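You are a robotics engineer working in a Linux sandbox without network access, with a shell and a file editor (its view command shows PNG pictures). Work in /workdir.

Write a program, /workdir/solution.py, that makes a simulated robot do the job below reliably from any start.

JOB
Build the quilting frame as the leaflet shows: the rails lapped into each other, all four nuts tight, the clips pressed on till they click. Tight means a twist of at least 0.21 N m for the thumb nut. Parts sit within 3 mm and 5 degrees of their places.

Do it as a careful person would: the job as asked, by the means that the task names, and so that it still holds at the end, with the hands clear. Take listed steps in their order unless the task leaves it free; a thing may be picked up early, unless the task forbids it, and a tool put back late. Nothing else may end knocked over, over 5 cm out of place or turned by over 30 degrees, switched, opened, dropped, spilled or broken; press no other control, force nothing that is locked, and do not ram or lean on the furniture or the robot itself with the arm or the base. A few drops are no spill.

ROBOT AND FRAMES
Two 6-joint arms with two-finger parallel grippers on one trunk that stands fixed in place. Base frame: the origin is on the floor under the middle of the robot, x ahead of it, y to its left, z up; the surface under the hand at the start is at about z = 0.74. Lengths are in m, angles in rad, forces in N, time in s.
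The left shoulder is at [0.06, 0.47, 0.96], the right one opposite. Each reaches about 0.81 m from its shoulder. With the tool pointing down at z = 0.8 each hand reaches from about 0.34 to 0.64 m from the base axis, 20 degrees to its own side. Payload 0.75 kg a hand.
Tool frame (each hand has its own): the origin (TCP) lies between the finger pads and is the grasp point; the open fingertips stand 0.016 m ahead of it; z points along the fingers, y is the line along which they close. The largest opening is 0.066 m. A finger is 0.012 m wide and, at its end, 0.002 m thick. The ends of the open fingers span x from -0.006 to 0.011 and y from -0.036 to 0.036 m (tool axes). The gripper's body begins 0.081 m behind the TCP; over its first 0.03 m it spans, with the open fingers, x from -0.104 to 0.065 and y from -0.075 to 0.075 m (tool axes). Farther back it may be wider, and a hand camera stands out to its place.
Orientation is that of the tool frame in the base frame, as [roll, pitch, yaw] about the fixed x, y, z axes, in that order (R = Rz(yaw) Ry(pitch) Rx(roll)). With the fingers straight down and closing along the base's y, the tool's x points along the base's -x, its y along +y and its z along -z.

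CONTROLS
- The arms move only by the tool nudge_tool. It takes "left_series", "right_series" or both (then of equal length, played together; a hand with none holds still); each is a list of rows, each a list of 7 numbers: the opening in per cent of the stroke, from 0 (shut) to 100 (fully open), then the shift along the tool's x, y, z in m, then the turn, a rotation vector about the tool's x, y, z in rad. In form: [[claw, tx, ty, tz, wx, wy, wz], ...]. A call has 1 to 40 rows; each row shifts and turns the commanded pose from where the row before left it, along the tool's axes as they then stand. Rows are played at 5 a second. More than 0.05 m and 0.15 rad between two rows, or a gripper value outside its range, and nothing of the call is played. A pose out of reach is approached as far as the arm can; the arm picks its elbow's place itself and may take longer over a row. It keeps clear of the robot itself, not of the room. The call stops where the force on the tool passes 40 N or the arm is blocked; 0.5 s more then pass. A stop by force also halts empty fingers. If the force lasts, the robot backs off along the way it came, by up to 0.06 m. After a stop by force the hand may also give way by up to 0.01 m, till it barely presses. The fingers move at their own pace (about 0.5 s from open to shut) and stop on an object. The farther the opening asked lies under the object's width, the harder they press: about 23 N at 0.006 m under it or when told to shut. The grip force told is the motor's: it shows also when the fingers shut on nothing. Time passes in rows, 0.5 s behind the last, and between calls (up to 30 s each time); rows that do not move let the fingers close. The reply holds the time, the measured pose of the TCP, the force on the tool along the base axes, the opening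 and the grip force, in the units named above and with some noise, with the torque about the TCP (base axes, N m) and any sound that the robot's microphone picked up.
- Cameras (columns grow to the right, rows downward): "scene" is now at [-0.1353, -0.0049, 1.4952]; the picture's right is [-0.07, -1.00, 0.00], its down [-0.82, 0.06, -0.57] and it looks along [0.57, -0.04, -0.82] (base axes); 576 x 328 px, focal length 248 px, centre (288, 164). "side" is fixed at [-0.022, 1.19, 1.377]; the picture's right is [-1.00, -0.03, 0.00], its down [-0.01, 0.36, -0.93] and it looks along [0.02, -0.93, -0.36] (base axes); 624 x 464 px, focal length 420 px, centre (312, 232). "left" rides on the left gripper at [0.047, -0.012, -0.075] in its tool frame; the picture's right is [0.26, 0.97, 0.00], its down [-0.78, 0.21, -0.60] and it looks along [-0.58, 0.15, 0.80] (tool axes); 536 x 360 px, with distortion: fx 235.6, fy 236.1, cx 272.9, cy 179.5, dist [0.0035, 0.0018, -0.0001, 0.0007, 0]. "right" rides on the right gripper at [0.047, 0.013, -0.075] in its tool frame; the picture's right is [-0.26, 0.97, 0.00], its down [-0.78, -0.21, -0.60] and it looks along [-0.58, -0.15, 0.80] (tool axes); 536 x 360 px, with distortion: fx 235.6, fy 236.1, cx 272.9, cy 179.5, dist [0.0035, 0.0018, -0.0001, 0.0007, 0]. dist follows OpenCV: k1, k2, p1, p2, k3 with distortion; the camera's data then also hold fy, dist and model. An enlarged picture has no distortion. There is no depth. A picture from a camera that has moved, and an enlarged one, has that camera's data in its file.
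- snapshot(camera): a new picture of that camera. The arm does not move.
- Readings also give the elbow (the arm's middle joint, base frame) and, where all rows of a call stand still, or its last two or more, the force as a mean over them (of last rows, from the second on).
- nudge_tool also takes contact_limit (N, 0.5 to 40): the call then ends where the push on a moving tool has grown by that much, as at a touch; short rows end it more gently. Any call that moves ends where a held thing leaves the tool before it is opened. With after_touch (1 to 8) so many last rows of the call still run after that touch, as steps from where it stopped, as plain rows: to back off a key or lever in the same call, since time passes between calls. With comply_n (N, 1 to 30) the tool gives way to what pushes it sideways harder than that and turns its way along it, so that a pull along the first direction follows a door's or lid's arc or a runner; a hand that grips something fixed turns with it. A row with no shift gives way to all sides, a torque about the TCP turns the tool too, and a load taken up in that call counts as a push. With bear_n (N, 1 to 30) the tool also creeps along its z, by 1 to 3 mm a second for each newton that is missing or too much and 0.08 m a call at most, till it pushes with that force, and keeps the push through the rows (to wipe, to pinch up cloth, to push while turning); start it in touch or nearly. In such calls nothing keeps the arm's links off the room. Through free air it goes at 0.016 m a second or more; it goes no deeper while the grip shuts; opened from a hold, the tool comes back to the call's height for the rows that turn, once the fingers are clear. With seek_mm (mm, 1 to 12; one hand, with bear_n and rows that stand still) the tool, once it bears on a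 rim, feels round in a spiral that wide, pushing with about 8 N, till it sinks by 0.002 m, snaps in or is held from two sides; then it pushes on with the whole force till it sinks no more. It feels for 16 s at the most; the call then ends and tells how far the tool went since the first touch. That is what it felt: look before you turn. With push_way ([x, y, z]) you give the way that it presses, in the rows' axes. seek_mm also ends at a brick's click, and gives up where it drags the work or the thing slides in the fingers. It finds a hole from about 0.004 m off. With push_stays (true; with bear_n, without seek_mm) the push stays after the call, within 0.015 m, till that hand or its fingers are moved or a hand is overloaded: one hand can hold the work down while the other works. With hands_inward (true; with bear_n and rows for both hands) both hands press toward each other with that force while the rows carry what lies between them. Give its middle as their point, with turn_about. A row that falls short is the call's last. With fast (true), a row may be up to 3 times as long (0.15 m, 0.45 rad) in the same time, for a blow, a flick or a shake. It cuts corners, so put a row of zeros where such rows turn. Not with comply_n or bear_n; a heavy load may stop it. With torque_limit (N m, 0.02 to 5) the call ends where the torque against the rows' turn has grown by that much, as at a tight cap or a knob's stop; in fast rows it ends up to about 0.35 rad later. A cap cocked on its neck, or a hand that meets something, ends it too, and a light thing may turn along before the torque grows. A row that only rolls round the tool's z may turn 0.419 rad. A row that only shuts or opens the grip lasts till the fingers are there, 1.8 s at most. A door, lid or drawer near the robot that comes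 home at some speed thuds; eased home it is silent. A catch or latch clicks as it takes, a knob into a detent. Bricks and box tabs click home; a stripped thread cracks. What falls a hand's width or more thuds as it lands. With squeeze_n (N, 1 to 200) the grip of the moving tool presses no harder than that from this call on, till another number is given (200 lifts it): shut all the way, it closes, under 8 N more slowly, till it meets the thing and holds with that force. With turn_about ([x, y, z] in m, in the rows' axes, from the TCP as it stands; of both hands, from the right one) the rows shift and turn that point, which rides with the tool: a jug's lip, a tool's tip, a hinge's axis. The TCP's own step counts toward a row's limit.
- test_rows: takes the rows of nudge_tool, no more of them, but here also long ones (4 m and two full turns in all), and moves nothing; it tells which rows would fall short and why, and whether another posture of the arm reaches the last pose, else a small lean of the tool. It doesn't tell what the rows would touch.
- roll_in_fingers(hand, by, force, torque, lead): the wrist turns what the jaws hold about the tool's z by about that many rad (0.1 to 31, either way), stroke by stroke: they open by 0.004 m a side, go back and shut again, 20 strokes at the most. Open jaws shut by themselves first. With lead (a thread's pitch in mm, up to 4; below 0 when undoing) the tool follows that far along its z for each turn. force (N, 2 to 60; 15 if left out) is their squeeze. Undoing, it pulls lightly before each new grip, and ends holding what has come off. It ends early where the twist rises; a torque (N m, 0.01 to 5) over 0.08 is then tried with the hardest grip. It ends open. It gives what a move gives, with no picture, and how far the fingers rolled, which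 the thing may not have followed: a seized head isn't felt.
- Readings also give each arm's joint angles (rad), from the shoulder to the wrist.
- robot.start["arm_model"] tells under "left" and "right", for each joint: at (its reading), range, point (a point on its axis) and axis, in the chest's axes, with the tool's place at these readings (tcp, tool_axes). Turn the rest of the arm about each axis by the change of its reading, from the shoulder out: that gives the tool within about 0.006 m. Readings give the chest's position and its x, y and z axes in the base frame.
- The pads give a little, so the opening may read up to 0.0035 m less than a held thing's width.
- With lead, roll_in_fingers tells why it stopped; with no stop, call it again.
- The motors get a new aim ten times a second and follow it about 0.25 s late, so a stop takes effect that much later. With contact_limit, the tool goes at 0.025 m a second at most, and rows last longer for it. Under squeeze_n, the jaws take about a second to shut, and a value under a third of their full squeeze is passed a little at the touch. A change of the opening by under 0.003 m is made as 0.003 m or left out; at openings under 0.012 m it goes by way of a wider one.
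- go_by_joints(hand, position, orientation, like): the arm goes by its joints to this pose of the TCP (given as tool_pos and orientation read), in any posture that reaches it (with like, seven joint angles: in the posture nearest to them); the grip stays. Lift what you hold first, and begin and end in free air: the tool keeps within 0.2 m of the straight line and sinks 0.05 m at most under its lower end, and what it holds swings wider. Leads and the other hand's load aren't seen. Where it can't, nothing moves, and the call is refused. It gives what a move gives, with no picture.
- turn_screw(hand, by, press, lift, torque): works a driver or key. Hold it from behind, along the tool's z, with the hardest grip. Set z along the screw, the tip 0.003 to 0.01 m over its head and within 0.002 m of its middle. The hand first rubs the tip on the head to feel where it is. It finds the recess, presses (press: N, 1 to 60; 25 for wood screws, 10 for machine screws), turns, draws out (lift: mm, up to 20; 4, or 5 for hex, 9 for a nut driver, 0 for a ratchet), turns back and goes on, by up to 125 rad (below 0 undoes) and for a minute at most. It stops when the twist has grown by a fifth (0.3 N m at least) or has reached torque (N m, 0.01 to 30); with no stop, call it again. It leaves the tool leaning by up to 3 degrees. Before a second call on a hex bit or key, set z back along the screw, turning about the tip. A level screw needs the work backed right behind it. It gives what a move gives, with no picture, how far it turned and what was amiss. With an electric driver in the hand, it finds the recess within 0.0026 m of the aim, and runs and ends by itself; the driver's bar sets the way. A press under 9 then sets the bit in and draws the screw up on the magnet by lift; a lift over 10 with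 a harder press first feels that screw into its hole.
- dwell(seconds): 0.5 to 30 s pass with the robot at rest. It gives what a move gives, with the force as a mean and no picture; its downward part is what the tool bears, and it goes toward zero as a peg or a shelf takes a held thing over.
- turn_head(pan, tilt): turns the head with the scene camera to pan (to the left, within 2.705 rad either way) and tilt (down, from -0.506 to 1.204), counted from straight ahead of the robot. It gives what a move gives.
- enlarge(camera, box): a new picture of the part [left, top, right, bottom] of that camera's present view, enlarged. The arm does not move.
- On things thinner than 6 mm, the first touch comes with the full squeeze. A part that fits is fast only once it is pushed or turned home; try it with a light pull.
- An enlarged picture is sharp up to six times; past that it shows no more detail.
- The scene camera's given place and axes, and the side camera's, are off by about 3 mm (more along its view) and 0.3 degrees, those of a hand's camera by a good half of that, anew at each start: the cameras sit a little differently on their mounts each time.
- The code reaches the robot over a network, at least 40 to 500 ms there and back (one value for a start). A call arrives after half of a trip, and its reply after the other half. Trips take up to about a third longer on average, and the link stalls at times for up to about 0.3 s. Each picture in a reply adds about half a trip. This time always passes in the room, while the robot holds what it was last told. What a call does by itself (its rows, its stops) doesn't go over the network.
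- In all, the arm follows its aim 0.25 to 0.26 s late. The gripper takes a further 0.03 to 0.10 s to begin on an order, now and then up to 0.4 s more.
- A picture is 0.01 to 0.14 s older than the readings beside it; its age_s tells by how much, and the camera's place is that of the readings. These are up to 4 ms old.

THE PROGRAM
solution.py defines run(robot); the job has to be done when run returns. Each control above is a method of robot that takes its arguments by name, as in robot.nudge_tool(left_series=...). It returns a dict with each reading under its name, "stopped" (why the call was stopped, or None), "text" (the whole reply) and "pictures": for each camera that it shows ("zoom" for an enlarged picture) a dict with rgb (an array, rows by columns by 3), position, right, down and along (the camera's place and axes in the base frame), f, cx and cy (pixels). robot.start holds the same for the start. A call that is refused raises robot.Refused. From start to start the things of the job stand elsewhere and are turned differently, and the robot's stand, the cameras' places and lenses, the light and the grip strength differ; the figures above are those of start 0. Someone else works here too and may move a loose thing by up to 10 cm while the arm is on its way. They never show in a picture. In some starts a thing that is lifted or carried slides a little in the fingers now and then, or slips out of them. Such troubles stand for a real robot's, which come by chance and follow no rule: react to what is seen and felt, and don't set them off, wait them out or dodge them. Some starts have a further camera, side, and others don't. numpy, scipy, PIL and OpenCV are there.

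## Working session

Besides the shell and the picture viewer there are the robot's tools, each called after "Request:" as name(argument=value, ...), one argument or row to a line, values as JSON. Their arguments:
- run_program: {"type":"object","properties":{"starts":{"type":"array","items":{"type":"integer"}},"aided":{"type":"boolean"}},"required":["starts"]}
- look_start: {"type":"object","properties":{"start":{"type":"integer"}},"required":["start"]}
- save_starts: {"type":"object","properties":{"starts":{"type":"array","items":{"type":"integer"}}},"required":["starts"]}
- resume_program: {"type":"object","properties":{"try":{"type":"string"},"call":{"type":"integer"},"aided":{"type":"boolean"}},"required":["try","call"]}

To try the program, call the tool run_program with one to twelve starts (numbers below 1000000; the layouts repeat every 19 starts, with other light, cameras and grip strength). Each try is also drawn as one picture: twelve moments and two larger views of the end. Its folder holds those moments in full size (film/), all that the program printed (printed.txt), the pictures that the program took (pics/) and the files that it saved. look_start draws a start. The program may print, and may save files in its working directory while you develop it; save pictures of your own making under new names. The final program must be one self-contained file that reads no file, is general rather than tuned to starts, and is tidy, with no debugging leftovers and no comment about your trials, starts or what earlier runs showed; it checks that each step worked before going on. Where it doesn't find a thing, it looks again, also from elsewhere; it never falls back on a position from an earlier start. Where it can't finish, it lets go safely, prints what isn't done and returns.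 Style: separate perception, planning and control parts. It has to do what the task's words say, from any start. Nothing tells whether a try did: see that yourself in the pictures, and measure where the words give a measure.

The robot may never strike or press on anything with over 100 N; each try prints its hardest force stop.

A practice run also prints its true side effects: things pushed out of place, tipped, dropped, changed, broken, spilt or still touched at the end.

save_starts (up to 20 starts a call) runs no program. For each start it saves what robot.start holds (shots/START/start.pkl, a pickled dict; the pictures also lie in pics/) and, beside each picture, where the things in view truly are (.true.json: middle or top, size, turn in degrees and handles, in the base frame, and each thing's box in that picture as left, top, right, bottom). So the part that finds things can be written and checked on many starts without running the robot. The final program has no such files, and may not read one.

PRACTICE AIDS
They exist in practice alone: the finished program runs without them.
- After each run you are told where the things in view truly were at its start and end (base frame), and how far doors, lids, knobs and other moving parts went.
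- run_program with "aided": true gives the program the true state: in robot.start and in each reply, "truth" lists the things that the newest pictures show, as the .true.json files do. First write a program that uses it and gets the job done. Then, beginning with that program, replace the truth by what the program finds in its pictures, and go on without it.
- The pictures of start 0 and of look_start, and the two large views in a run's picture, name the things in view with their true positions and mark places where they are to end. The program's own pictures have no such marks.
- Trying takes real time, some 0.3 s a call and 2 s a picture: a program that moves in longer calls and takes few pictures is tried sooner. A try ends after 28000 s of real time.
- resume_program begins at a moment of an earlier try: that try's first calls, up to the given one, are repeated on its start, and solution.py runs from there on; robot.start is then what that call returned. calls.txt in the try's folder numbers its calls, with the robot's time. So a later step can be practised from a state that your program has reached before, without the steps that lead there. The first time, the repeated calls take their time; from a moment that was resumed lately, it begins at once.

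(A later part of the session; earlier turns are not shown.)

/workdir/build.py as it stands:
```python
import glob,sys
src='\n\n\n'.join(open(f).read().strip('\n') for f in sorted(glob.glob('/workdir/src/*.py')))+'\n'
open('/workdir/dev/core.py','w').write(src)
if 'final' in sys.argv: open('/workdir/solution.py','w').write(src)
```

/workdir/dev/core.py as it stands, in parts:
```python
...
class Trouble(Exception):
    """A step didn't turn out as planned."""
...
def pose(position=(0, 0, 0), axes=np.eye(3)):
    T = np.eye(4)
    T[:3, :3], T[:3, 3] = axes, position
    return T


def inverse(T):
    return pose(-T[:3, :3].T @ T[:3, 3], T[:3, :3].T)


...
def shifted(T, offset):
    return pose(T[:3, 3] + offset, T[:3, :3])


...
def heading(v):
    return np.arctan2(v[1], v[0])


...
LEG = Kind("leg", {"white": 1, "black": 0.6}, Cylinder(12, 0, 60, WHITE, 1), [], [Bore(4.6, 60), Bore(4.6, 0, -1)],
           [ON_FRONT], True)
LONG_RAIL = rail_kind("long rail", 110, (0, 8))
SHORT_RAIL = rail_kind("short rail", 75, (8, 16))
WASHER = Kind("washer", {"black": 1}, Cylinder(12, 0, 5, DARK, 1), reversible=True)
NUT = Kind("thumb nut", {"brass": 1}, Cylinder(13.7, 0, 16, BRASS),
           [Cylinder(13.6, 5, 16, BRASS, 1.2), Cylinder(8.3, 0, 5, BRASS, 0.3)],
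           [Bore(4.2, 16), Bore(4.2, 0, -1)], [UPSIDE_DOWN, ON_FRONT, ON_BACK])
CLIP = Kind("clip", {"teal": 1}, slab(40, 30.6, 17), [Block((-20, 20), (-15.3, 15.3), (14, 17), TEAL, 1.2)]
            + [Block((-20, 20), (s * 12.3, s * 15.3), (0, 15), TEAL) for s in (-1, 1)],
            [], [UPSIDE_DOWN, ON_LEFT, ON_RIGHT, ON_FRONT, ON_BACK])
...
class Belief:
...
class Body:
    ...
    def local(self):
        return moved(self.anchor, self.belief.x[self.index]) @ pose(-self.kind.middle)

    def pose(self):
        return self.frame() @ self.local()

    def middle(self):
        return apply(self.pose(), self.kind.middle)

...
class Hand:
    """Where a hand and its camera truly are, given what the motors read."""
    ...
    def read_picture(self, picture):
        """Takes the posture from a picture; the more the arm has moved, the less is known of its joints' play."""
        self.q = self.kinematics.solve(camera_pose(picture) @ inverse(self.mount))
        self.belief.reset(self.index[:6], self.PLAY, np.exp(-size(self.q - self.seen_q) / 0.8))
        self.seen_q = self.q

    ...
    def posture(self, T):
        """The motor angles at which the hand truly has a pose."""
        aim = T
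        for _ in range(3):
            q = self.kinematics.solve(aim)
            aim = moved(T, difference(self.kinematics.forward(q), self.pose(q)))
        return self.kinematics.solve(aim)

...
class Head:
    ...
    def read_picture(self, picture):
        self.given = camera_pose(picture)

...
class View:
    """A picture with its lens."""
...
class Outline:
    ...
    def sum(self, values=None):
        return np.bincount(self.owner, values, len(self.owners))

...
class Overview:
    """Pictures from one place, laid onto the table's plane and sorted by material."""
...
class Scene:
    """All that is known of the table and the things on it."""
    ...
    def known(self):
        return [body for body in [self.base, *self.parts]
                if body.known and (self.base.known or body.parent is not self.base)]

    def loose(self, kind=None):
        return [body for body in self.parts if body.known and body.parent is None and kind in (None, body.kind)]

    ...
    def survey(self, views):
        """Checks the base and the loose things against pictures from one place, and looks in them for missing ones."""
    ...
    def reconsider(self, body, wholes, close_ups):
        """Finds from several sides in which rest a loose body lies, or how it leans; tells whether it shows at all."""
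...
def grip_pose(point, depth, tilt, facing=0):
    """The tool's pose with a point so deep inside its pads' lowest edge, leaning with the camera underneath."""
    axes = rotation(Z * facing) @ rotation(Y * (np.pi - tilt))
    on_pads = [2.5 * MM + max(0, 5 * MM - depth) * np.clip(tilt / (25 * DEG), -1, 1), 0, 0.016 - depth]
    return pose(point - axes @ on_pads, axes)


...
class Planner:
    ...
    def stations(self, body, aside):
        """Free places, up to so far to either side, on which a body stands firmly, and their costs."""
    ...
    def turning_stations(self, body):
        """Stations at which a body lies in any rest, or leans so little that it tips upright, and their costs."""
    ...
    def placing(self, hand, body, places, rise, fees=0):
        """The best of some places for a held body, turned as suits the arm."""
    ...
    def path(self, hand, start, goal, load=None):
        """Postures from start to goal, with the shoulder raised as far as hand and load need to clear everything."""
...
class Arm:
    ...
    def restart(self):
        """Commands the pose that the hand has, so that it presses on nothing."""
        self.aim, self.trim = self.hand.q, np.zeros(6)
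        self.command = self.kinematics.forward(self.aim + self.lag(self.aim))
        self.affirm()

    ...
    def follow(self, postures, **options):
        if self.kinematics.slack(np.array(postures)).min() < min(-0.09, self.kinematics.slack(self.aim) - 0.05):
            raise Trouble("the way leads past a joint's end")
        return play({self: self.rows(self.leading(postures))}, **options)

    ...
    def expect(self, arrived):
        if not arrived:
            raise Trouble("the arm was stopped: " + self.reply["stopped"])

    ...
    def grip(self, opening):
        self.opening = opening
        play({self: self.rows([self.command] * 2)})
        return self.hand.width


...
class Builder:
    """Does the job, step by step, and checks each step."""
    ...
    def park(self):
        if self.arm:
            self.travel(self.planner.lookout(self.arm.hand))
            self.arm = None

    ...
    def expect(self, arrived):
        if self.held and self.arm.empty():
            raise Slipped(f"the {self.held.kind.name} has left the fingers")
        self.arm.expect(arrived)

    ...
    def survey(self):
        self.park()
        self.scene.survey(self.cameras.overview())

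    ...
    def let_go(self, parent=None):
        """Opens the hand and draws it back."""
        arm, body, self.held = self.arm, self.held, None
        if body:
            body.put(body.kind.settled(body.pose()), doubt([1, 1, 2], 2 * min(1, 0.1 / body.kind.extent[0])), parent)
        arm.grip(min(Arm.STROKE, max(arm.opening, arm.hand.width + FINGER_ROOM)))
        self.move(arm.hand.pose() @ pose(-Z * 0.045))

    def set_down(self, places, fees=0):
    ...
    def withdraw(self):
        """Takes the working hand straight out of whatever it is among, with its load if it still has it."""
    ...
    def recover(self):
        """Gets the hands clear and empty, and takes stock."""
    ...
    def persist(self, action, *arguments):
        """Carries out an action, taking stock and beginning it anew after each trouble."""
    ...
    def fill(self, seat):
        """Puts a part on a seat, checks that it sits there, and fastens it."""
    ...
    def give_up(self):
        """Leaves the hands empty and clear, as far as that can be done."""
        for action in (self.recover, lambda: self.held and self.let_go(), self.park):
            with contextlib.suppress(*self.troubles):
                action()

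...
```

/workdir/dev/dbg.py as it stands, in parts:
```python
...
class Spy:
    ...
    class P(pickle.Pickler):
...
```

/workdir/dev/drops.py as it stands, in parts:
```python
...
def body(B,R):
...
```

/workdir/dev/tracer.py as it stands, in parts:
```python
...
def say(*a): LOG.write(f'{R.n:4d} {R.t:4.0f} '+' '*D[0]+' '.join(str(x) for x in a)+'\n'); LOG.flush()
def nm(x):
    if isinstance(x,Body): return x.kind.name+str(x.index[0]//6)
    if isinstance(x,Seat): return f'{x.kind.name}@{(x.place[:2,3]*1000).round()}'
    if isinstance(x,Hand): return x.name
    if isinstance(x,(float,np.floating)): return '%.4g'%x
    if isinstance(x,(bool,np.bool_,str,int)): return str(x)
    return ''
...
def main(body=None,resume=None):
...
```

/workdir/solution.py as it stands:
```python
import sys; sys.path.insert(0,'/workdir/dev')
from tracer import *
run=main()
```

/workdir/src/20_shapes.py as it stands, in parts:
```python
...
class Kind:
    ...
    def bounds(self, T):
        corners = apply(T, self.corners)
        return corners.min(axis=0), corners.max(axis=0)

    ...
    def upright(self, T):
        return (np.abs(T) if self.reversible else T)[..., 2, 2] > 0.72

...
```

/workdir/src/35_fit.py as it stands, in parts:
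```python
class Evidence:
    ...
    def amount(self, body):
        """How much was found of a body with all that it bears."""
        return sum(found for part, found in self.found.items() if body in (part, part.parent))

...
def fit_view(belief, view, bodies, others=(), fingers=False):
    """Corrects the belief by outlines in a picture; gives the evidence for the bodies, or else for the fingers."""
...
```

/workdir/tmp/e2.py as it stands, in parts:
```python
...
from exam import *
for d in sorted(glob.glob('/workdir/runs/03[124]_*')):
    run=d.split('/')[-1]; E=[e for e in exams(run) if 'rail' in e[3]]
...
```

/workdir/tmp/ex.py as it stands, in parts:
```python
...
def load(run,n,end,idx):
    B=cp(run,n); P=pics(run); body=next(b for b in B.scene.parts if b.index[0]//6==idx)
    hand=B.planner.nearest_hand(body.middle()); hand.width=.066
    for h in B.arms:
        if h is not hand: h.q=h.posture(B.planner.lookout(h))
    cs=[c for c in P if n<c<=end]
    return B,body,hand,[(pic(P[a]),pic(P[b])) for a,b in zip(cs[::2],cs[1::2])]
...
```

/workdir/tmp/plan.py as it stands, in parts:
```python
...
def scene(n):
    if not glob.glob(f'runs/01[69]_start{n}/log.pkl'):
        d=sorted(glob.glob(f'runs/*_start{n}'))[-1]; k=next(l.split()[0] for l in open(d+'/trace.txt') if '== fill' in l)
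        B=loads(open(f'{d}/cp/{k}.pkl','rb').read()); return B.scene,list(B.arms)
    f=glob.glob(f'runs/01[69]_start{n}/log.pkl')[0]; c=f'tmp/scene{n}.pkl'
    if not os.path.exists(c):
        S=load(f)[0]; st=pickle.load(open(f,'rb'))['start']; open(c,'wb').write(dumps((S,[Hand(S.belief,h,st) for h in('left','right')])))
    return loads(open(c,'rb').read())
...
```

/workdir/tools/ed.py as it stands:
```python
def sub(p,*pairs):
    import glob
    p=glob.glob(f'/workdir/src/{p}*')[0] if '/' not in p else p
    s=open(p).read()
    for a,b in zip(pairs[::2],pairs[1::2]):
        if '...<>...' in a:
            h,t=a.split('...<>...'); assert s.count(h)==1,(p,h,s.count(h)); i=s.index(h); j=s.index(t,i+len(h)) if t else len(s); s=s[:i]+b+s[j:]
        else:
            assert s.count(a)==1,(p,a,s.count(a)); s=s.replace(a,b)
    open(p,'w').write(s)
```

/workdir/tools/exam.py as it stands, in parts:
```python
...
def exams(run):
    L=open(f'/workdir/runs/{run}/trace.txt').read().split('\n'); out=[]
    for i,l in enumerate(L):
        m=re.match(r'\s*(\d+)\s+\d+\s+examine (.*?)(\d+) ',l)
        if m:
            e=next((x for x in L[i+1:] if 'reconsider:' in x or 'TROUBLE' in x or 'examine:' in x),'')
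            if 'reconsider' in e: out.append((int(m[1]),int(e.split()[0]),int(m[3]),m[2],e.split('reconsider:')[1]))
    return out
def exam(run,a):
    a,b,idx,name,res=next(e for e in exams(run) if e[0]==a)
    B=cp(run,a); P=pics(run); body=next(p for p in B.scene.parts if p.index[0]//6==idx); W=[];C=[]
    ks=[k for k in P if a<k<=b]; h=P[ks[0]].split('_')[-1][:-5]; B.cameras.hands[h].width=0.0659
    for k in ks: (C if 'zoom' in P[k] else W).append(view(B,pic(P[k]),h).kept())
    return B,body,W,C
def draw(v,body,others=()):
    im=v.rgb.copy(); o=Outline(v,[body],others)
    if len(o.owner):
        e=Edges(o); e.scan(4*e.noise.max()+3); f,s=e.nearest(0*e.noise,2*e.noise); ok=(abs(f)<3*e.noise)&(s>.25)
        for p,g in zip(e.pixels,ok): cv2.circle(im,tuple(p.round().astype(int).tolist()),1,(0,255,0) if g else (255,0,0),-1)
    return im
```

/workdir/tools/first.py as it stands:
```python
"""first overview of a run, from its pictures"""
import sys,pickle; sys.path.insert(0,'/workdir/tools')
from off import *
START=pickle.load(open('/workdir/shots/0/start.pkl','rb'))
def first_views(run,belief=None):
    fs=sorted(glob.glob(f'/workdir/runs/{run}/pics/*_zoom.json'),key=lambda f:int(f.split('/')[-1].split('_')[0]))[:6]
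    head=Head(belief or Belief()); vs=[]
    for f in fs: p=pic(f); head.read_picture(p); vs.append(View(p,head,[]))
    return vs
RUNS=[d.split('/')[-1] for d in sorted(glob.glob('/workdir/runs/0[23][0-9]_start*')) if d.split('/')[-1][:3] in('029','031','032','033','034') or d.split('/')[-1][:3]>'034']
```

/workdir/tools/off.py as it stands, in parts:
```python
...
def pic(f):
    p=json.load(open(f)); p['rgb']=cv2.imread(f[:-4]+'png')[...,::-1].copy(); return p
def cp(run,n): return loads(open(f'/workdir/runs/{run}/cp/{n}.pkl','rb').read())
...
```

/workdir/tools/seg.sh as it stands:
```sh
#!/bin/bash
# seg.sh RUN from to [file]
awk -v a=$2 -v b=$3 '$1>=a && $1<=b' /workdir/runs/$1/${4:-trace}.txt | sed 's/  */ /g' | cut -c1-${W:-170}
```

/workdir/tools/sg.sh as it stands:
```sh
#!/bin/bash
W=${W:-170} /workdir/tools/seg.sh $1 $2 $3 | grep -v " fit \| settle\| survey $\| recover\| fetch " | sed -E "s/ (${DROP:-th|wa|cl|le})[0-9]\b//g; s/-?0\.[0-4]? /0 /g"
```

```bash
cd /workdir; python3 - <<'E'
import sys; sys.path.insert(0,'tools')
from ed import sub
sub('50_','''    def route(self, body, seat, direct=False):''','''    def refuges(self, body):
        """Stations for a load however it is held, if need be as it hangs from an upright hand, and their costs."""
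        (rests, fees), (spots, more) = self.turning_stations(body), self.stations(body, 0.6)
        hanging = grip_pose(0 * X, 0, 0) @ body.local()
        spots = spots @ shifted(hanging, -Z * min(0, body.kind.bounds(hanging)[0][2]))
        return np.vstack([rests, spots]), np.append(fees + 4 * ~body.kind.upright(rests), more + 12)

    def route(self, body, seat, direct=False):''')
sub('70_','''        if self.arm:
            self.withdraw()
        self.survey()''','''        if self.arm:
            with contextlib.suppress(Trouble):      # where there is no straight way out, the hand swings up
                self.withdraw()
        self.survey()''','''            places, fees = self.planner.turning_stations(body)
            body.doubtful = True
            self.set_down(places, fees + 4 * ~body.kind.upright(places))
''','''            body.doubtful = True
            self.set_down(*self.planner.refuges(body))
''','''        for action in (self.recover, lambda: self.held and self.let_go(), self.park):
            with contextlib.suppress(*self.troubles):
                action()
''','''        for action in (self.recover, self.park):
            with contextlib.suppress(*self.troubles):
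                self.persist(action)
''')
E
python3 build.py; cat tmp/drift.py; python3 tmp/drift.py 034; python3 tmp/drift.py 032; grep -c TROUBLE runs/034_*/trace.txt | sed 's/runs.034_start//; s/.trace.txt//' | tr '\n' ' '; for s in 307 310 311 312 314 315 317; do grep TROUBLE runs/034_start$s/trace.txt | awk -v s=$s '{$1=$1; print s,$0}'; done
```

```text
import sys; sys.path.insert(0,'/workdir/tools')
from off import *
for d in sorted(glob.glob(f'/workdir/runs/{sys.argv[1]}_*')):
    run=d.split('/')[-1]; L=[l.split() for l in open(d+'/trace.txt') if '== fill' in l or 'END' in l]; out=''; last=None
    for l in L:
        k=l[4][:2] if l[2]=='==' else 'END'
        if k!=last and k in('le','wa','th','cl','END'):
            B=cp(run,int(l[0])); T=B.base.pose(); out+=' %s %.0f,%.0f,%.0f (%.0f)'%(k,T[0,3]*1e3,T[1,3]*1e3,heading(T[:3,0])/DEG,(apply(T,STUDS)[:,0].min()-B.scene.table[0,0])*1e3)
        last=k
    print(run[9:],'edge %.0f'%(B.scene.table[0,0]*1e3),out)
307 edge 298  le 416,-100,-2 (5) wa 415,-101,-3 (4) th 415,-101,-2 (3) cl 415,-100,-4 (3) END 416,-100,-3 (4)
308 edge 244  le 364,-49,7 (1) wa 362,-46,8 (-2) th 362,-45,8 (-1) cl 363,-47,6 (0) END 363,-48,6 (1)
310 edge 224  le 329,21,-93 (25) wa 321,19,-94 (15) th 321,19,-94 (15) cl 319,19,-94 (12) END 318,18,-94 (12)
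311 edge 224  le 393,-80,5 (53) wa 394,-77,5 (53) th 394,-76,6 (53) cl 392,-81,5 (52) END 392,-81,5 (52)
312 edge 240  le 328,15,-89 (12) wa 323,15,-91 (7) th 323,16,-91 (6) cl 320,17,-91 (4) END 320,16,-91 (4)
313 edge 246  le 365,-58,3 (6) END 365,-57,4 (5)
314 edge 344  le 421,-40,90 (2) wa 423,-39,90 (3) th 422,-39,90 (2) cl 423,-39,91 (3) END 423,-40,90 (4)
315 edge 248  le 342,-37,-84 (9) wa 342,-35,-84 (9) th 342,-35,-84 (8) cl 342,-37,-84 (8) END 342,-37,-84 (8)
316 edge 304  le 390,-45,-87 (6) wa 435,-39,-73 (27) th 434,-39,-73 (26) cl 454,-51,-70 (42) END 454,-49,-70 (41)
317 edge 298  le 398,-80,100 (7) wa 400,-80,100 (9) th 400,-81,100 (9) cl 399,-79,100 (8) END 399,-78,100 (9)
318 edge 300  le 412,-105,92 (33) END 413,-108,92 (35)
319 edge 246  le 377,-69,3 (17) END 375,-69,3 (15)
101 edge 224  le 327,22,-95 (19) wa 321,22,-95 (13) th 321,22,-95 (13) cl 320,16,-96 (10) END 319,16,-96 (9)
103 edge 248  le 337,7,-86 (6) wa 338,10,-86 (8) th 338,10,-86 (8) cl 334,19,-84 (1) END 334,18,-84 (1)
104 edge 246  le 365,-59,3 (6) wa 367,-56,4 (6) th 367,-56,4 (6) cl 367,-60,5 (6) END 368,-60,5 (6)
105 edge 348  le 421,-26,89 (-3) wa 424,-24,90 (1) th 425,-25,90 (1) cl 416,-25,91 (-9) END 417,-24,90 (-7)
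106 edge 248  le 342,-38,-84 (9) wa 342,-37,-84 (8) th 342,-37,-84 (8) cl 338,-38,-85 (7) END 339,-37,-85 (7)
107 edge 300  le 385,-33,-84 (-1) wa 387,-32,-83 (-2) th 386,-32,-83 (-2) cl 381,-25,-83 (-7) END 380,-25,-83 (-7)
108 edge 292  le 393,-77,-80 (7) wa 395,-74,-79 (8) th 395,-74,-79 (8) cl 402,-70,-78 (13) END 402,-70,-78 (14)
109 edge 346  le 431,-107,91 (8) wa 433,-106,92 (8) th 433,-106,92 (8) cl 418,-111,93 (-8) END 417,-112,93 (-8)
110 edge 340  le 457,-138,-7 (-1) wa 454,-140,-8 (-5) th 454,-140,-7 (-5) cl 435,-159,-4 (-21) END 433,-160,-4 (-22)
111 edge 300  le 400,-14,3 (-14) wa 401,-11,4 (-14) th 401,-11,4 (-14) cl 405,-16,6 (-12) END 405,-15,6 (-12)
113 edge 224  le 324,-35,93 (20) wa 326,-33,93 (22) th 326,-33,93 (22) cl 327,-35,93 (22) END 324,-35,93 (20)
99 edge 346  le 449,-58,0 (-7) wa 450,-57,-0 (-6) th 449,-57,-0 (-7) cl 449,-53,3 (-11) END 449,-52,4 (-11)
307:1 308:33 310:0 311:1 312:1 313:17 314:0 315:5 316:19 317:0 318:15 319:16 307 347 707 TROUBLE the long rail has left the fingers
311 1119 1697 TROUBLE the thumb nut isn't seen from nearby
312 317 568 TROUBLE the long rail isn't seen where it should be
315 266 518 TROUBLE the fingers don't get round the leg
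315 291 560 TROUBLE no leg can be brought to its place
315 316 621 TROUBLE the leg has left the fingers
315 345 696 TROUBLE the leg doesn't lie as it seemed to
315 375 746 TROUBLE the leg isn't seen from nearby
```

```bash
cd /workdir; DROP='th|wa|cl' tools/sg.sh 034_start315 250 412 | cut -c1-140; cat tmp/smoke.py | head -70
```

```text
 250 483 find_among: True [0.96] 
 250 483 inspect: True [ 0 0 0.3] 
 250 483 == fill leg@[110 -75.] rss 138
 252 496 approach leg5 left tilt 60 at [307.1 348.4 749.8] up [-1.1 57. 0.6]
 256 507 look sh9 sh9 le5 | leg5 [0 0.8 0 -0.9 0 -0.4]
 258 509 look sh9 sh9 le5 | leg5 [ 0 0 0 -1. 0 0.1]
 260 511 look sh9 sh9 le5 | leg5 [ 0 0 0 0 0 0 ]
 266 518 TROUBLE the fingers don't get round the leg
 278 533 survey: known 21 base [342.8 -36.5 750.2] -84.1 fallen ['leg5']
 278 533 == fill leg@[110 -75.] rss 134
 278 533 examine leg5 
 291 560 reconsider: True up [1. 0 0.]
 291 560 examine: [307.3 350.9 745.3] up [1. 0 0.] 
 291 560 TROUBLE no leg can be brought to its place
 300 586 survey: known 21 base [342.5 -36.7 750.2] -84.1 fallen ['leg5']
 300 586 == fill leg@[110 -75.] rss 134
 300 586 approach leg5 left tilt -105 at [308.3 351.8 746.2] up [-1.4 56.9 2.1]
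 304 604 look ba9 lo9 lo8 sh8 sh9 le6 | leg5 [-1.1 -1.3 2.5 0.9 0 -0.2]
 306 606 look lo8 sh9 sh9 le6 | leg5 [0 0 0 0 0 -0.2]
 308 607 look lo9 sh8 sh9 le6 | leg5 [0 0 0 0 0 -0.1]
 316 621 TROUBLE the leg has left the fingers
 329 637 survey: known 21 base [342.8 -36.3 750 ] -84.1 fallen ['leg5']
 329 637 == fill leg@[110 -75.] rss 138
 329 637 examine leg5 
 342 676 reconsider: True up [ 0.8 0 -0.5]
 342 676 examine: [ 334.6 -220 746.8] up [ 0.8 0 -0.5] 
 342 676 approach leg5 right tilt -124 at [ 334.6 -220 746.8] up [-48. -0.9 -30.7]
 345 696 look ba9 le6 | leg5 [-3.1 0 0 0 18.1 -0.8]
 345 696 TROUBLE the leg doesn't lie as it seemed to
 356 710 survey: known 20 base [342.8 -36.3 750 ] -84.1 fallen []
 356 710 == fill leg@[110 -75.] rss 135
 356 710 hunt leg5 
 356 710 look_round 
 360 722 look_round 
 363 727 examine leg5 
 375 746 reconsider: False up [ 1. 0 -0.3]
 375 746 TROUBLE the leg isn't seen from nearby
 384 776 survey: known 20 base [342.8 -36.4 750 ] -84.1 fallen []
 384 776 == fill leg@[110 -75.] rss 135
 384 776 hunt leg5 
 384 776 look_round 
 387 785 examine leg5 
 399 802 reconsider: True up [0 0 1.]
 399 802 examine: [ 585.6 -277.3 777.3] up [0 0 1.] 
 399 802 approach leg5 right tilt 10 at [ 585.6 -277.3 777.3] up [0 0 57. ]
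 402 809 look le9 | leg5 [0 0.6 0.5 0 0 0 ]
 404 811 look le9 | leg5 [0 0 0 0 0 0 ]
 406 812 look le9 | leg5 [0 0 0 0 0 0.]
 412 820 look le9 | leg5 [-1.2 0 0 0.6 0 -0.1]
 412 820 pick: in hand [ 0 0 0 0.6 0 -0.1]
 412 820 bring_over leg@[110 -75.] 
"""runs solution.py against a fake robot: the pictures are old ones and every fit is taken as perfect; finds typos only"""
import sys,os,pickle,glob,shutil; sys.path[:0]=['/workdir/dev','/workdir/tmp','/workdir']
import numpy as np
from plan import scene,lay as lay_down
import core; from core import *
n=int(sys.argv[1]); luck=float(sys.argv[2]) if len(sys.argv)>2 else 0; lay=int(sys.argv[3]) if len(sys.argv)>3 else 0
D=pickle.load(open(glob.glob(f'/workdir/runs/01[69]_start{lay}/log.pkl')[0],'rb')); S0=scene(lay)[0]; rng=np.random.default_rng(n)
d=f'/tmp/smoke_start{n}'; shutil.rmtree(d,ignore_errors=True); os.makedirs(d); os.chdir(d)
def frames():
    f=sys._getframe(1)
    while f: yield f; f=f.f_back
def local(fn,name): return next((f.f_locals[name] for f in frames() if f.f_code.co_name==fn and name in f.f_locals),None)
class Fake:
    class Refused(Exception): pass
    def __init__(s):
        s.start=D['start']; s.r={k:v for k,v in s.start.items() if k not in('pictures','truth')}; s.r['stopped']=None; s.r['text']=''
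        s.H={h:Hand(Belief(),h,s.start) for h in('left','right')}; s.cmd={h:H.kinematics.forward(H.q) for h,H in s.H.items()}; s.T=dict(s.cmd); s.t=0; s.shut=dict(left=0,right=0)
    def reply(s,**k):
        for h,H in s.H.items():
            s.T[h]=H.kinematics.forward(H.kinematics.solve(s.cmd[h])-(local('play','arm').lag(local('play','arm').aim) if 0 else 0)); T=moved(s.T[h],-H.bias)
            s.r[h+'_tool_pos']=T[:3,3].round(5).tolist(); s.r[h+'_orientation']=Rotation.from_matrix(T[:3,:3]).as_euler('xyz').tolist()
            tw=local('twist','twists'); s.r[h+'_torque']=[0,0,.05*len(tw) if tw else .2*(rng.random()<.4)*(local('twist','poses') is None)]; s.r[h+'_force']=[0,0,0]
        s.t+=.3; return dict(s.r,time_s=s.t,text='heard: snap' if local('press','idle') is not None and rng.random()<.3 else '',**k)
    def nudge_tool(s,**k):
        for h in s.H:
            for row in k.get(h+'_series',[]):
                assert size(row[1:4])<=.05 and size(row[4:])<=.15 and 0<=row[0]<=100.0,row
                s.cmd[h]=s.cmd[h]@moved(pose(),np.array(row[1:])); s.t+=.2; b=local('close_on','body')
                if row[0]: s.r[h+'_grip_width']=row[0]*.00066
                elif not s.shut[h]: s.r[h+'_grip_width']=span(b.kind,local('close_on','hold'))-MM if b else 0
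                s.shut[h]=not row[0]
        return s.reply()
    def go_by_joints(s,hand,position,orientation,like): s.cmd[hand]=pose(position,Rotation.from_euler('xyz',orientation).as_matrix()); return s.reply()
    def turn_head(s,**k): return s.reply()
    def snapshot(s,camera,name=None):
        p=dict(s.start['pictures'][camera])
        if camera in s.H: T=s.T[camera]@s.H[camera].mount; p.update(position=T[:3,3],right=T[:3,0],down=T[:3,1],along=T[:3,2])
        return s.reply(pictures={name or camera:p})
    def enlarge(s,camera,box): return s.snapshot(camera,'zoom')
Arm.lag=lambda s,q:np.zeros(6)
fv=core.fit_view
def fit_view(belief,view,bodies,*a):
    if rng.random()<.1: x=belief.save(); fv(belief,view,bodies,*a); belief.restore(x); view.locate()
    belief.P*=.5; e=Evidence()
    for b in bodies: e.sought[b]=20.; e.found[b]=19.*(hash((id(view),id(b),view.eye[0]))%1000>=luck*1000)
    return e
core.fit_view=fit_view
def furniture(s,o):
    s.table,s.trays,s.easel=S0.table,S0.trays,S0.easel
    for a,b in zip([s.base,*s.parts],[S0.base,*S0.parts]): a.put(b.pose(),doubt(1,1))
Scene.find_furniture=furniture; se=Scene.search
def search(s,views,fallen=True):
    s.base.known=True
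    for a,b in zip(s.parts,S0.parts):
        if not a.known and rng.random()<.6: lay_down(s,a,a.kind.resting(b.pose()[:3,3],rng.uniform(0,6)*(a.kind.extent[0]<.1),a.kind.rests[rng.integers(len(a.kind.rests))*(a.kind.extent[0]<.1)])); a.doubtful=True
Scene.search=search; rc=Scene.reconsider
def reconsider(s,b,*v): T=b.pose(); rc(s,b,*v); b.put(T,doubt(1,1)); return True
Scene.reconsider=reconsider; of=Builder.offsets
Builder.offsets=lambda s,seat:of(s,seat)+Z*.008*(rng.random()<10*luck)
import solution; (solution if hasattr(solution,'Tap') else core).run(Fake())
if os.path.exists('trace.txt'): os.system('grep LOGBUG trace.txt | head -3; grep -A12 "TROUBLE Traceback" trace.txt | head -14; grep -o "TROUBLE.*" trace.txt | sort | uniq -c; tail -1 trace.txt')
```

```bash
cd /workdir; grep "survey:" runs/034_start315/trace.txt | head -3; ls runs/034_start315/ov | awk '$1>="0250" && $1<="0350"' | tr '\n' ' '; python3 - <<'E'
import sys; sys.path.insert(0,'/workdir/tools')
from first import *
o=Overview(first_views('034_start315')); im=cv2.resize(o.rgb.astype(np.uint8),None,fx=2.2,fy=2.2)[200:800,:1606]
a=np.hstack([cv2.imread(f'/workdir/runs/034_start315/ov/{n}.jpg') for n in('0256l','0304l','0345r')])
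cv2.imwrite('tmp/a.png',np.vstack([im[...,::-1],a[:,:1606]]))
E
for d in runs/03[24]_*; do echo -n "${d#*start}:"; grep "survey:" $d/trace.txt | head -2 | sed -E 's/.*known ([0-9]+).*fallen (.*)/\1\2/' | tr '\n' ' '; done
```

```text
  13   21  survey: known 20 base [459.6 -11.1 749.9] -80.6 fallen []
  95  218  survey: known 20 base [342.4 -36.9 749.9] -84.4 fallen []
 278  533   survey: known 21 base [342.8 -36.5 750.2] -84.1 fallen ['leg5']
0250l.jpg 0250r.jpg 0250s.jpg 0256l.jpg 0258l.jpg 0260l.jpg 0278s.jpg 0300s.jpg 0304l.jpg 0306l.jpg 0308l.jpg 0329s.jpg 0345r.jpg 101:21[] 21[] 103:21[] 21[] 104:21[] 21[] 105:21[] 21[] 106:20[] 20[] 107:21[] 21[] 108:21[] 21[] 109:21[] 21[] 110:21[] 21[] 111:21[] 21[] 113:21[] 21[] 99:21[] 21[] 307:21[] 21[] 308:18[] 19[] 310:21[] 21[] 311:21[] 21[] 312:21[] 21[] 313:21[] 21[] 314:21[] 21[] 315:20[] 20[] 316:21[] 21[] 317:21[] 21[] 318:17[] 20[] 319:18[] 20[] 
```

View /workdir/tmp/a.png

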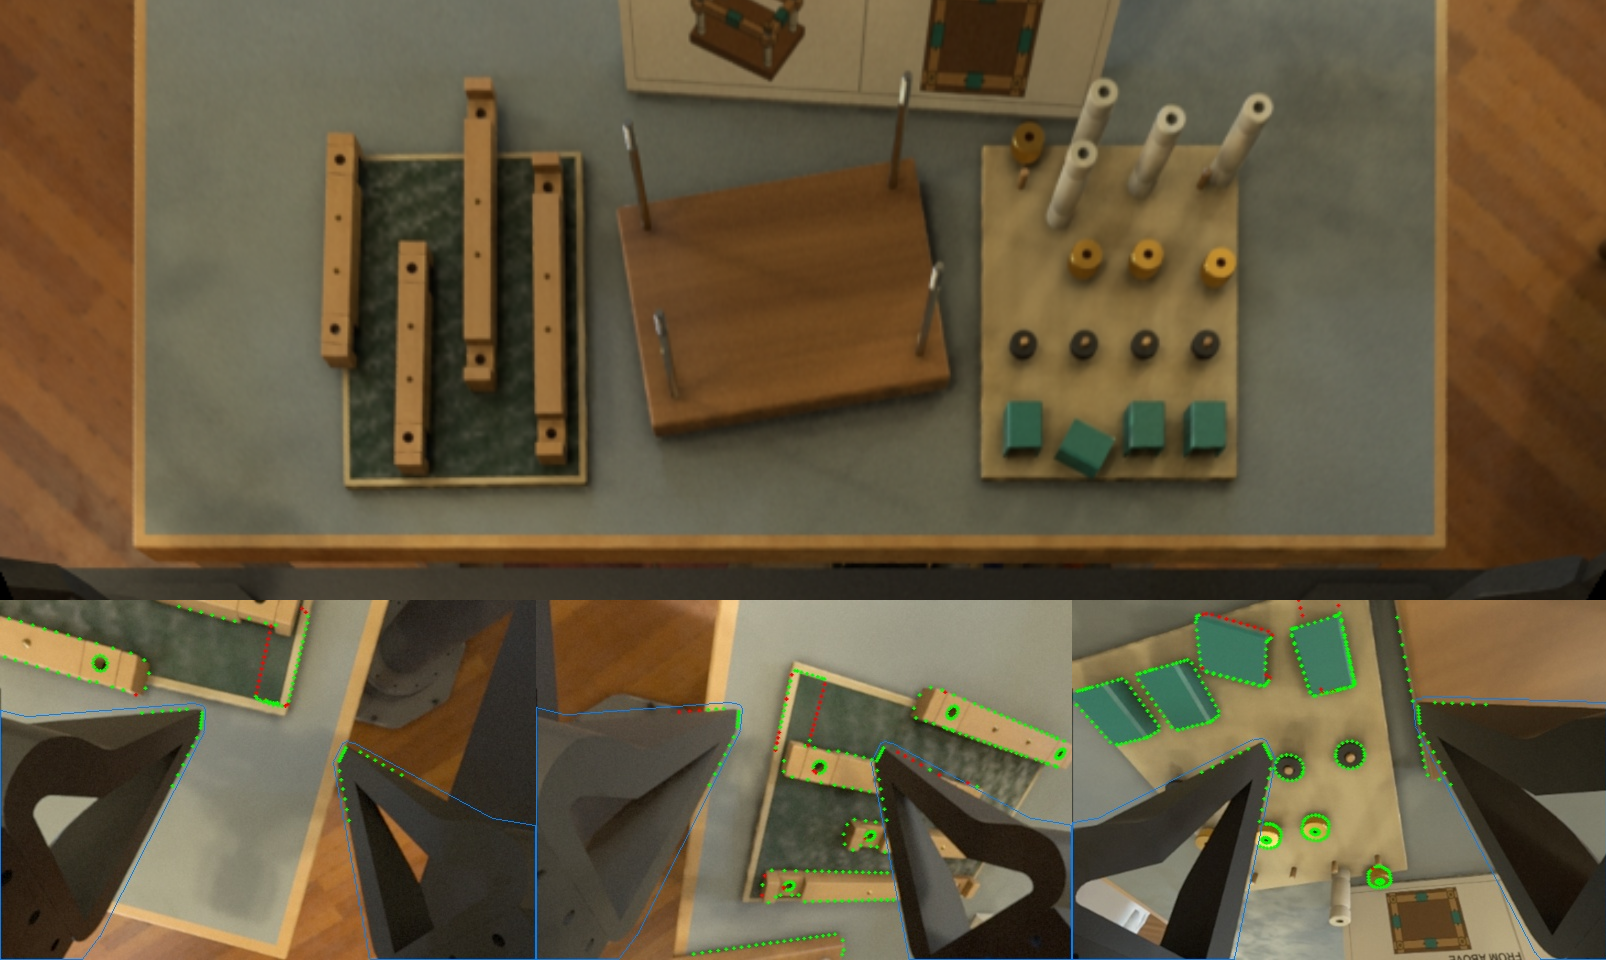

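```bash
cd /workdir; cat > tmp/e4.py <<'E'
import sys; sys.path.insert(0,'/workdir/tools')
from exam import *
import pickle
rf=Scene.refine; S=[]; EV=[]
class Ev(Evidence):
    def __init__(s): super().__init__(); EV.append(s)
def r(s,b,v):
    ev=[]; ft=Scene.fit
    def f(s,view,bodies=None): ev.append(ft(s,view,bodies)); return ev[-1]
    Scene.fit=f; x=rf(s,b,v); Scene.fit=ft; ev=ev[len(ev)//2:]; S.append((x,sum(e.found[b] for e in ev),sum(e.sought[b] for e in ev))); return x
Scene.refine=r; out=[]; seen=[]
runs=[d.split('/')[-1] for d in sorted(glob.glob('/workdir/runs/03[124]_*'))][int(sys.argv[1])::2]
for run in runs:
    for e in [e for e in exams(run) if 'rail' not in e[3]][:7]:
        try: B,body,W,C=exam(run,e[0])
        except Exception as x: print(run,e[0],repr(x)[:60]); continue
        m=body.middle(); key=(run,e[3],*(m[:2]*70).round())
        if key in seen: continue
        seen.append(key); S.clear(); B.scene.reconsider(body,W,C); oth=[b for b in B.scene.known() if b is not body]
        out.append((run,e[0],e[3],max(S),len(S),body.middle(),body.pose()[2,:3],cv2.resize(draw(C[0],body,oth)[:,88:448],(160,160),interpolation=cv2.INTER_AREA)))
pickle.dump(out,open(f'tmp/e4_{sys.argv[1]}.pkl','wb'))
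E
(OMP_NUM_THREADS=1 timeout 560 python3 tmp/e4.py 0 & OMP_NUM_THREADS=1 timeout 560 python3 tmp/e4.py 1; wait) 2>&1 | tail -5; cat > tmp/e5.py <<'E'
import pickle,cv2,numpy as np
O=sum([pickle.load(open(f'tmp/e4_{k}.pkl','rb')) for k in(0,1)],[]); O.sort(key=lambda o:o[3][0]); ims=[]; print(len(O))
for o in O[:60]:
    im=np.ascontiguousarray(o[-1][...,::-1]); cv2.putText(im,'%s %.2f %d/%d'%(o[2][:2],*o[3]),(2,14),0,.48,(0,255,255),1); cv2.putText(im,'%s:%d'%(o[0][9:],o[1]),(2,155),0,.45,(0,255,255),1); ims.append(im)
while len(ims)%10: ims.append(0*ims[0])
cv2.imwrite('tmp/a.png',np.vstack([np.hstack(ims[k:k+10]) for k in range(0,len(ims),10)]))
E
python3 tmp/e5.py
```

```text
031_start8 255 KeyError('zoom')
031_start8 290 KeyError('zoom')
031_start8 1009 KeyError('zoom')
031_start8 1020 KeyError('zoom')
031_start8 1050 KeyError('zoom')
29
```

View /workdir/tmp/a.png

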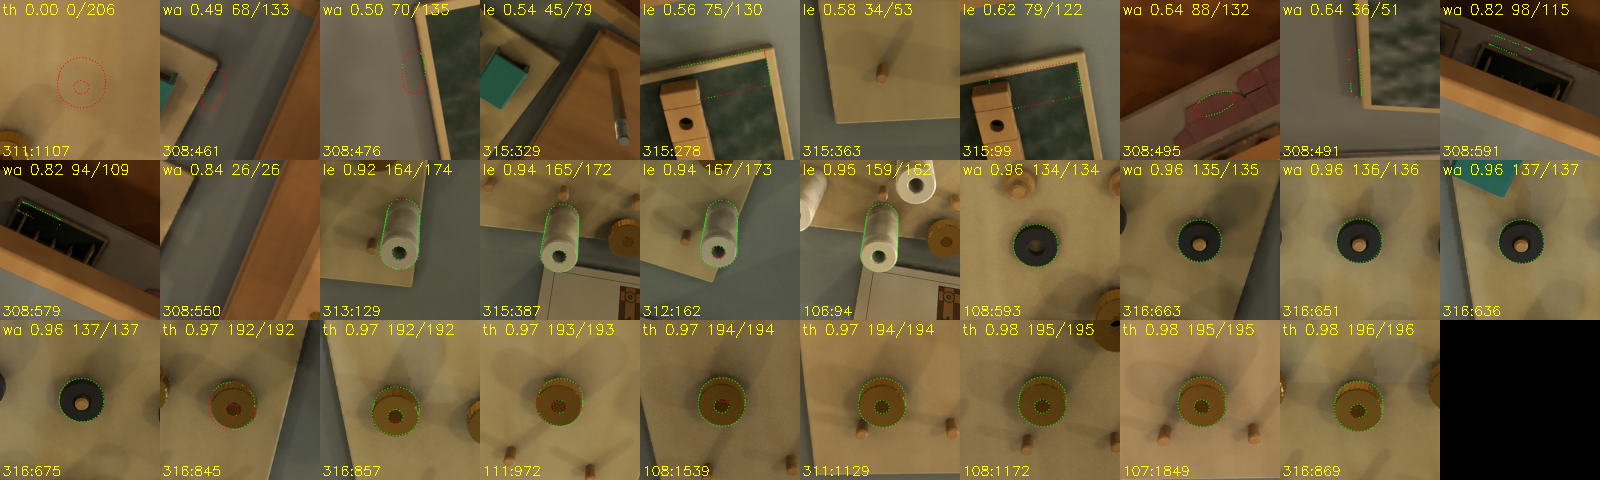

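```bash
cd /workdir; python3 - <<'E'
import sys; sys.path.insert(0,'tools')
from ed import sub
sub('42_','''        by_chance = 40 if body.kind.long else 5     # long edges abound
        return evidence.amount(body) / (evidence.sought[body] + by_chance)
''','''        return evidence.amount(body) / (evidence.sought[body] + 40)     # a short stretch may fit by chance
''','< 1 - len(trials) / 1000:','< 0.81 - len(trials) / 1500:','return share > 0.5 and self.on_table','return share > self.proof and self.on_table',
'''        self.table, self.trays, self.easel, self.phantoms = None, [], None, []
''','''        self.table, self.trays, self.easel = None, [], None
        self.phantoms, self.proof = [], 0.58     # what was taken for a part, but showed less of its outline than this
''','''        refuted = sum(kind''','''        refuted = any(kind''','refuted > 1 or','refuted or',
'''        self.easel, *self.trays = furniture
''','''        self.easel, *self.trays = furniture
        for body in self.parts:
            body.anchor = self.trays[int(body.kind.long)].pose()
''','''    def reconsider(self''','''    def relent(self):
        """Gives what was rejected another chance, as a part that is half hidden shows but poorly."""
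        self.phantoms, self.proof = [], max(0.42, self.proof - 0.08)

    def reconsider(self''')
sub('70_','''        if not body.known:
            self.scene.phantoms.clear()
''','','''        raise Trouble(f"no {seat.kind.name} can be brought to its place")''','''        if not self.scene.loose(seat.kind):
            self.scene.relent()
        raise Trouble(f"no {seat.kind.name} can be brought to its place")''')
E
cat > dev/drops.py <<'E'
"""practice: let parts fall on purpose on their way, to exercise the recovery; no nut is tightened"""
from tracer import *
import tracer
def body(B,R):
    n=int(os.getcwd().split('start')[-1]); rng=np.random.default_rng(n)
    todo=[[LEG,LONG_RAIL,WASHER,CLIP],[LONG_RAIL,SHORT_RAIL,NUT,CLIP],[LEG,SHORT_RAIL,NUT,CLIP],[SHORT_RAIL,WASHER,NUT,CLIP]][n%4]
    travel=Builder.travel
    def tr(s,T):
        b,arm=s.held,s.arm
        if b and b.kind in todo and (rng.random()<.5 or not s.scene.loose(b.kind)):
            todo.remove(b.kind); arm.restart(); P=s.planner.path(arm.hand,arm.aim,arm.hand.posture(T),b)
            k=int(rng.integers(1,min(13,len(P)) if rng.random()<.6 else len(P))); arm.follow(P[:k])
            tracer.say('DROP',nm(b),k,len(P),b.middle()*1e3); arm.grip(arm.hand.width+.008); arm.grip(0); s.expect(True)
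        travel(s,T)
    Builder.travel=tr
    def t(s,seat): pass
    Builder.tighten=t
    B.persist(B.get_bearings); B.persist(B.bring_base_near,heading(B.base.pose()[:3,0])); bad=[]
    for step in B.steps:
        for seat in sorted(step,key=B.planner.ease):
            t0=R.t
            for a in range(6):
                try:
                    if a or B.held: B.recover()
                    B.fill(seat); break
                except B.troubles as e:
                    tracer.say('CAUGHT',e)
                    if R.t-t0>450: break
            if not seat.done:
                bad.append(nm(seat)); tracer.say('FAILED',nm(seat))
                if seat.kind in (LEG,LONG_RAIL,SHORT_RAIL) or len(bad)>1: B.give_up(); print('GAVE UP',bad); return
                with contextlib.suppress(Trouble): B.recover()
                break
    B.park(); print('BUILT',bad); tracer.say('BUILT',bad)
E
python3 build.py; cat > solution.py <<'E'
import sys; sys.path.insert(0,'/workdir/dev')
from drops import *
run=main(body)
E
(OMP_NUM_THREADS=1 timeout 550 python3 tmp/smoke.py 1 0.02 > tmp/sm1.txt 2>&1 & OMP_NUM_THREADS=1 timeout 550 python3 tmp/smoke.py 4 0 > tmp/sm2.txt 2>&1; wait); tail -20 tmp/sm1.txt tmp/sm2.txt; df -h /workdir | tail -1
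```

```text
/dev/vda        252G   17G   65G  21% /
tail: option used in invalid context -- 2
```

```bash
cd /workdir; cat tmp/sm1.txt tmp/sm2.txt; grep -c DROP /tmp/smoke_start{1,4}/trace.txt; cat > tmp/rf.py <<'E'
import sys; sys.path.insert(0,'/workdir/tools')
from off import *
B=cp('034_start313',555); b=B.held; print(b.kind.name,b.local()); t=time.time()
P,f=B.planner.refuges(b); T=B.planner.placing(b.parent,b,P,.04,f); print(len(P),T,T@inverse(b.local()),time.time()-t)
E
python3 tmp/rf.py
```

```text
  17   30 END cpu 0 rss 177
Traceback (most recent call last):
  File "/workdir/dev/core.py", line 2298, in persist
    return action(*arguments)
  File "/workdir/dev/core.py", line 1918, in get_bearings
    self.find_fingers(hand)
    ~~~~~~~~~~~~~~~~~^^^^^^
  File "/workdir/dev/core.py", line 1907, in find_fingers
    trials.append((fit_view(belief, view, [], fingers=True).found[hand], belief.save()))
                   ~~~~~~~~^^^^^^^^^^^^^^^^^^^^^^^^^^^^^^^^
TypeError: fit_view() got an unexpected keyword argument 'fingers'

  17   30 END cpu 0 rss 177
Traceback (most recent call last):
  File "/workdir/dev/core.py", line 2298, in persist
    return action(*arguments)
  File "/workdir/dev/core.py", line 1918, in get_bearings
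    self.find_fingers(hand)
    ~~~~~~~~~~~~~~~~~^^^^^^
  File "/workdir/dev/core.py", line 1907, in find_fingers
    trials.append((fit_view(belief, view, [], fingers=True).found[hand], belief.save()))
                   ~~~~~~~~^^^^^^^^^^^^^^^^^^^^^^^^^^^^^^^^
TypeError: fit_view() got an unexpected keyword argument 'fingers'

/tmp/smoke_start1/trace.txt:0
/tmp/smoke_start4/trace.txt:0
long rail [[ 0.43  0.24 -0.87  0.01]
 [ 0.08 -0.97 -0.23 -0.01]
 [-0.9   0.03 -0.43 -0.  ]
 [ 0.    0.    0.    1.  ]]
1642 [[-0.43 -0.18  0.88  0.38]
 [ 0.05 -0.98 -0.17  0.44]
 [ 0.9  -0.03  0.43  0.86]
 [ 0.    0.    0.    1.  ]] [[-1.   -0.07  0.    0.39]
 [-0.07  1.   -0.    0.45]
 [-0.    0.   -1.    0.86]
 [ 0.    0.    0.    1.  ]] 1.6237127780914307
```

```bash
cd /workdir; sed -i 's/^def fit_view(belief,view,bodies,\*a):/def fit_view(belief,view,bodies,*a,**k):\n    if k: r=fv(belief,view,bodies,**k); print("fingers",list(r.found.values()),list(r.sought.values())); return r/' tmp/smoke.py; (OMP_NUM_THREADS=1 timeout 550 python3 tmp/smoke.py 1 0.02 > tmp/sm1.txt 2>&1 & OMP_NUM_THREADS=1 timeout 550 python3 tmp/smoke.py 4 0 > tmp/sm2.txt 2>&1; wait); cat tmp/sm1.txt; tail -n 12 tmp/sm2.txt; grep -c DROP /tmp/smoke_start{1,4}/trace.txt
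```

```text
      2 TROUBLE the clip doesn't click on
      1 TROUBLE the clip has left the fingers
      1 TROUBLE the long rail has left the fingers
      1 TROUBLE the short rail has left the fingers
      2 TROUBLE the short rail isn't seen where it should be
      1 TROUBLE the thumb nut has left the fingers
      1 TROUBLE the thumb nut isn't seen where it should be
      1 TROUBLE the washer isn't seen where it should be
1473 1891 END cpu 124 rss 211
fingers [np.float64(25.4558441227157)] [np.float64(25.4558441227157)]
fingers [np.float64(25.4558441227157)] [np.float64(25.4558441227157)]
fingers [np.float64(25.4558441227157)] [np.float64(25.4558441227157)]
fingers [np.float64(5.6568542494923815)] [np.float64(25.4558441227157)]
fingers [np.float64(5.6568542494923815)] [np.float64(25.4558441227157)]
fingers [np.float64(5.6568542494923815)] [np.float64(25.4558441227157)]
BUILT []
      1 TROUBLE the clip has left the fingers
      1 TROUBLE the leg has left the fingers
      1 TROUBLE the long rail has left the fingers
      1 TROUBLE the washer has left the fingers
1050 1326 END cpu 63 rss 210
fingers [np.float64(25.4558441227157)] [np.float64(25.4558441227157)]
fingers [np.float64(25.4558441227157)] [np.float64(25.4558441227157)]
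fingers [np.float64(25.4558441227157)] [np.float64(25.4558441227157)]
fingers [np.float64(5.6568542494923815)] [np.float64(25.4558441227157)]
fingers [np.float64(5.6568542494923815)] [np.float64(25.4558441227157)]
fingers [np.float64(5.6568542494923815)] [np.float64(25.4558441227157)]
BUILT []
/tmp/smoke_start1/trace.txt:4
/tmp/smoke_start4/trace.txt:4
```

```bash
cd /workdir; cat > tmp/f2.py <<'E'
import sys,pickle; sys.path.insert(0,'/workdir/tools')
from off import *
S=pickle.load(open('/workdir/shots/0/start.pkl','rb')); R=[]; ims=[]
for d in sorted(glob.glob('/workdir/runs/0[123]*')):
    for h in('left','right'):
        fs=sorted(glob.glob(f'{d}/pics/0[012]?_{h}.json'))[:3]; r=[]
        for f in fs:
            b=Belief(); H=Hand(b,h,S); p=pic(f); H.read_picture(p); v=View(p,H,[H]); e=fit_view(b,v,[],fingers=True); r.append((round(float(e.found[H]/e.sought[H]),2),*(b.x[H.mount_index][:3]*1e3).round(1).tolist()))
        if r: R.append((max(r)[0],d.split('/')[-1],h,r))
R.sort(); print(len(R))
for r in R[:16]: print(*r)
E
python3 tmp/f2.py
```

```text
180
0.89 019_start12 left [(0.89, 1.9, 0.3, -0.8)]
0.89 032_start111 left [(0.81, -1.0, -0.7, -3.2), (0.89, -1.5, -0.8, -1.6), (0.89, -1.4, -0.7, -1.7)]
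0.92 019_start6 left [(0.92, 1.5, -0.3, -2.4)]
0.92 019_start7 left [(0.92, 2.5, -1.7, -2.3)]
0.92 031_start6 left [(0.92, 1.5, -0.3, -2.4), (0.89, 1.4, -0.3, -2.0), (0.92, 1.4, -0.3, -2.2)]
0.92 032_start104 left [(0.92, -2.9, 0.3, 1.6), (0.92, -3.0, 0.2, 2.0), (0.83, -2.3, -0.7, 0.2)]
0.92 032_start113 left [(0.83, 0.1, 0.6, -1.8), (0.92, -1.1, -0.1, 1.4), (0.92, -0.9, -0.2, 0.2)]
0.92 034_start319 right [(0.92, -1.1, 0.4, -0.2)]
0.94 019_start2 left [(0.94, 3.6, -0.5, -3.1)]
0.94 030_start6 left [(0.92, 1.5, -0.3, -2.4), (0.92, 1.3, -0.3, -2.0), (0.94, 1.4, -0.3, -2.2)]
0.94 030_start7 left [(0.92, 2.5, -1.7, -2.3), (0.89, 2.5, -1.7, -2.6), (0.94, 2.4, -1.7, -2.4)]
0.94 032_start99 left [(0.94, -0.2, -1.0, -1.3), (0.92, -0.9, -1.1, 1.4), (0.89, -0.8, -1.1, 1.1)]
0.94 033_start191 left [(0.94, 0.5, -0.2, 0.6), (0.94, 0.5, -0.2, 0.4), (0.94, 0.7, -0.2, -0.5)]
0.94 033_start194 left [(0.94, -2.3, -0.2, 2.0), (0.92, -2.3, -0.2, 2.1), (0.89, -2.4, -0.3, 1.9)]
0.94 034_start311 left [(0.94, -1.7, -0.8, 1.0), (0.92, -1.6, -0.8, 0.8), (0.94, -1.4, -1.3, 0.2)]
0.97 011_start3 left [(0.97, -0.4, 0.0, -0.5)]
```

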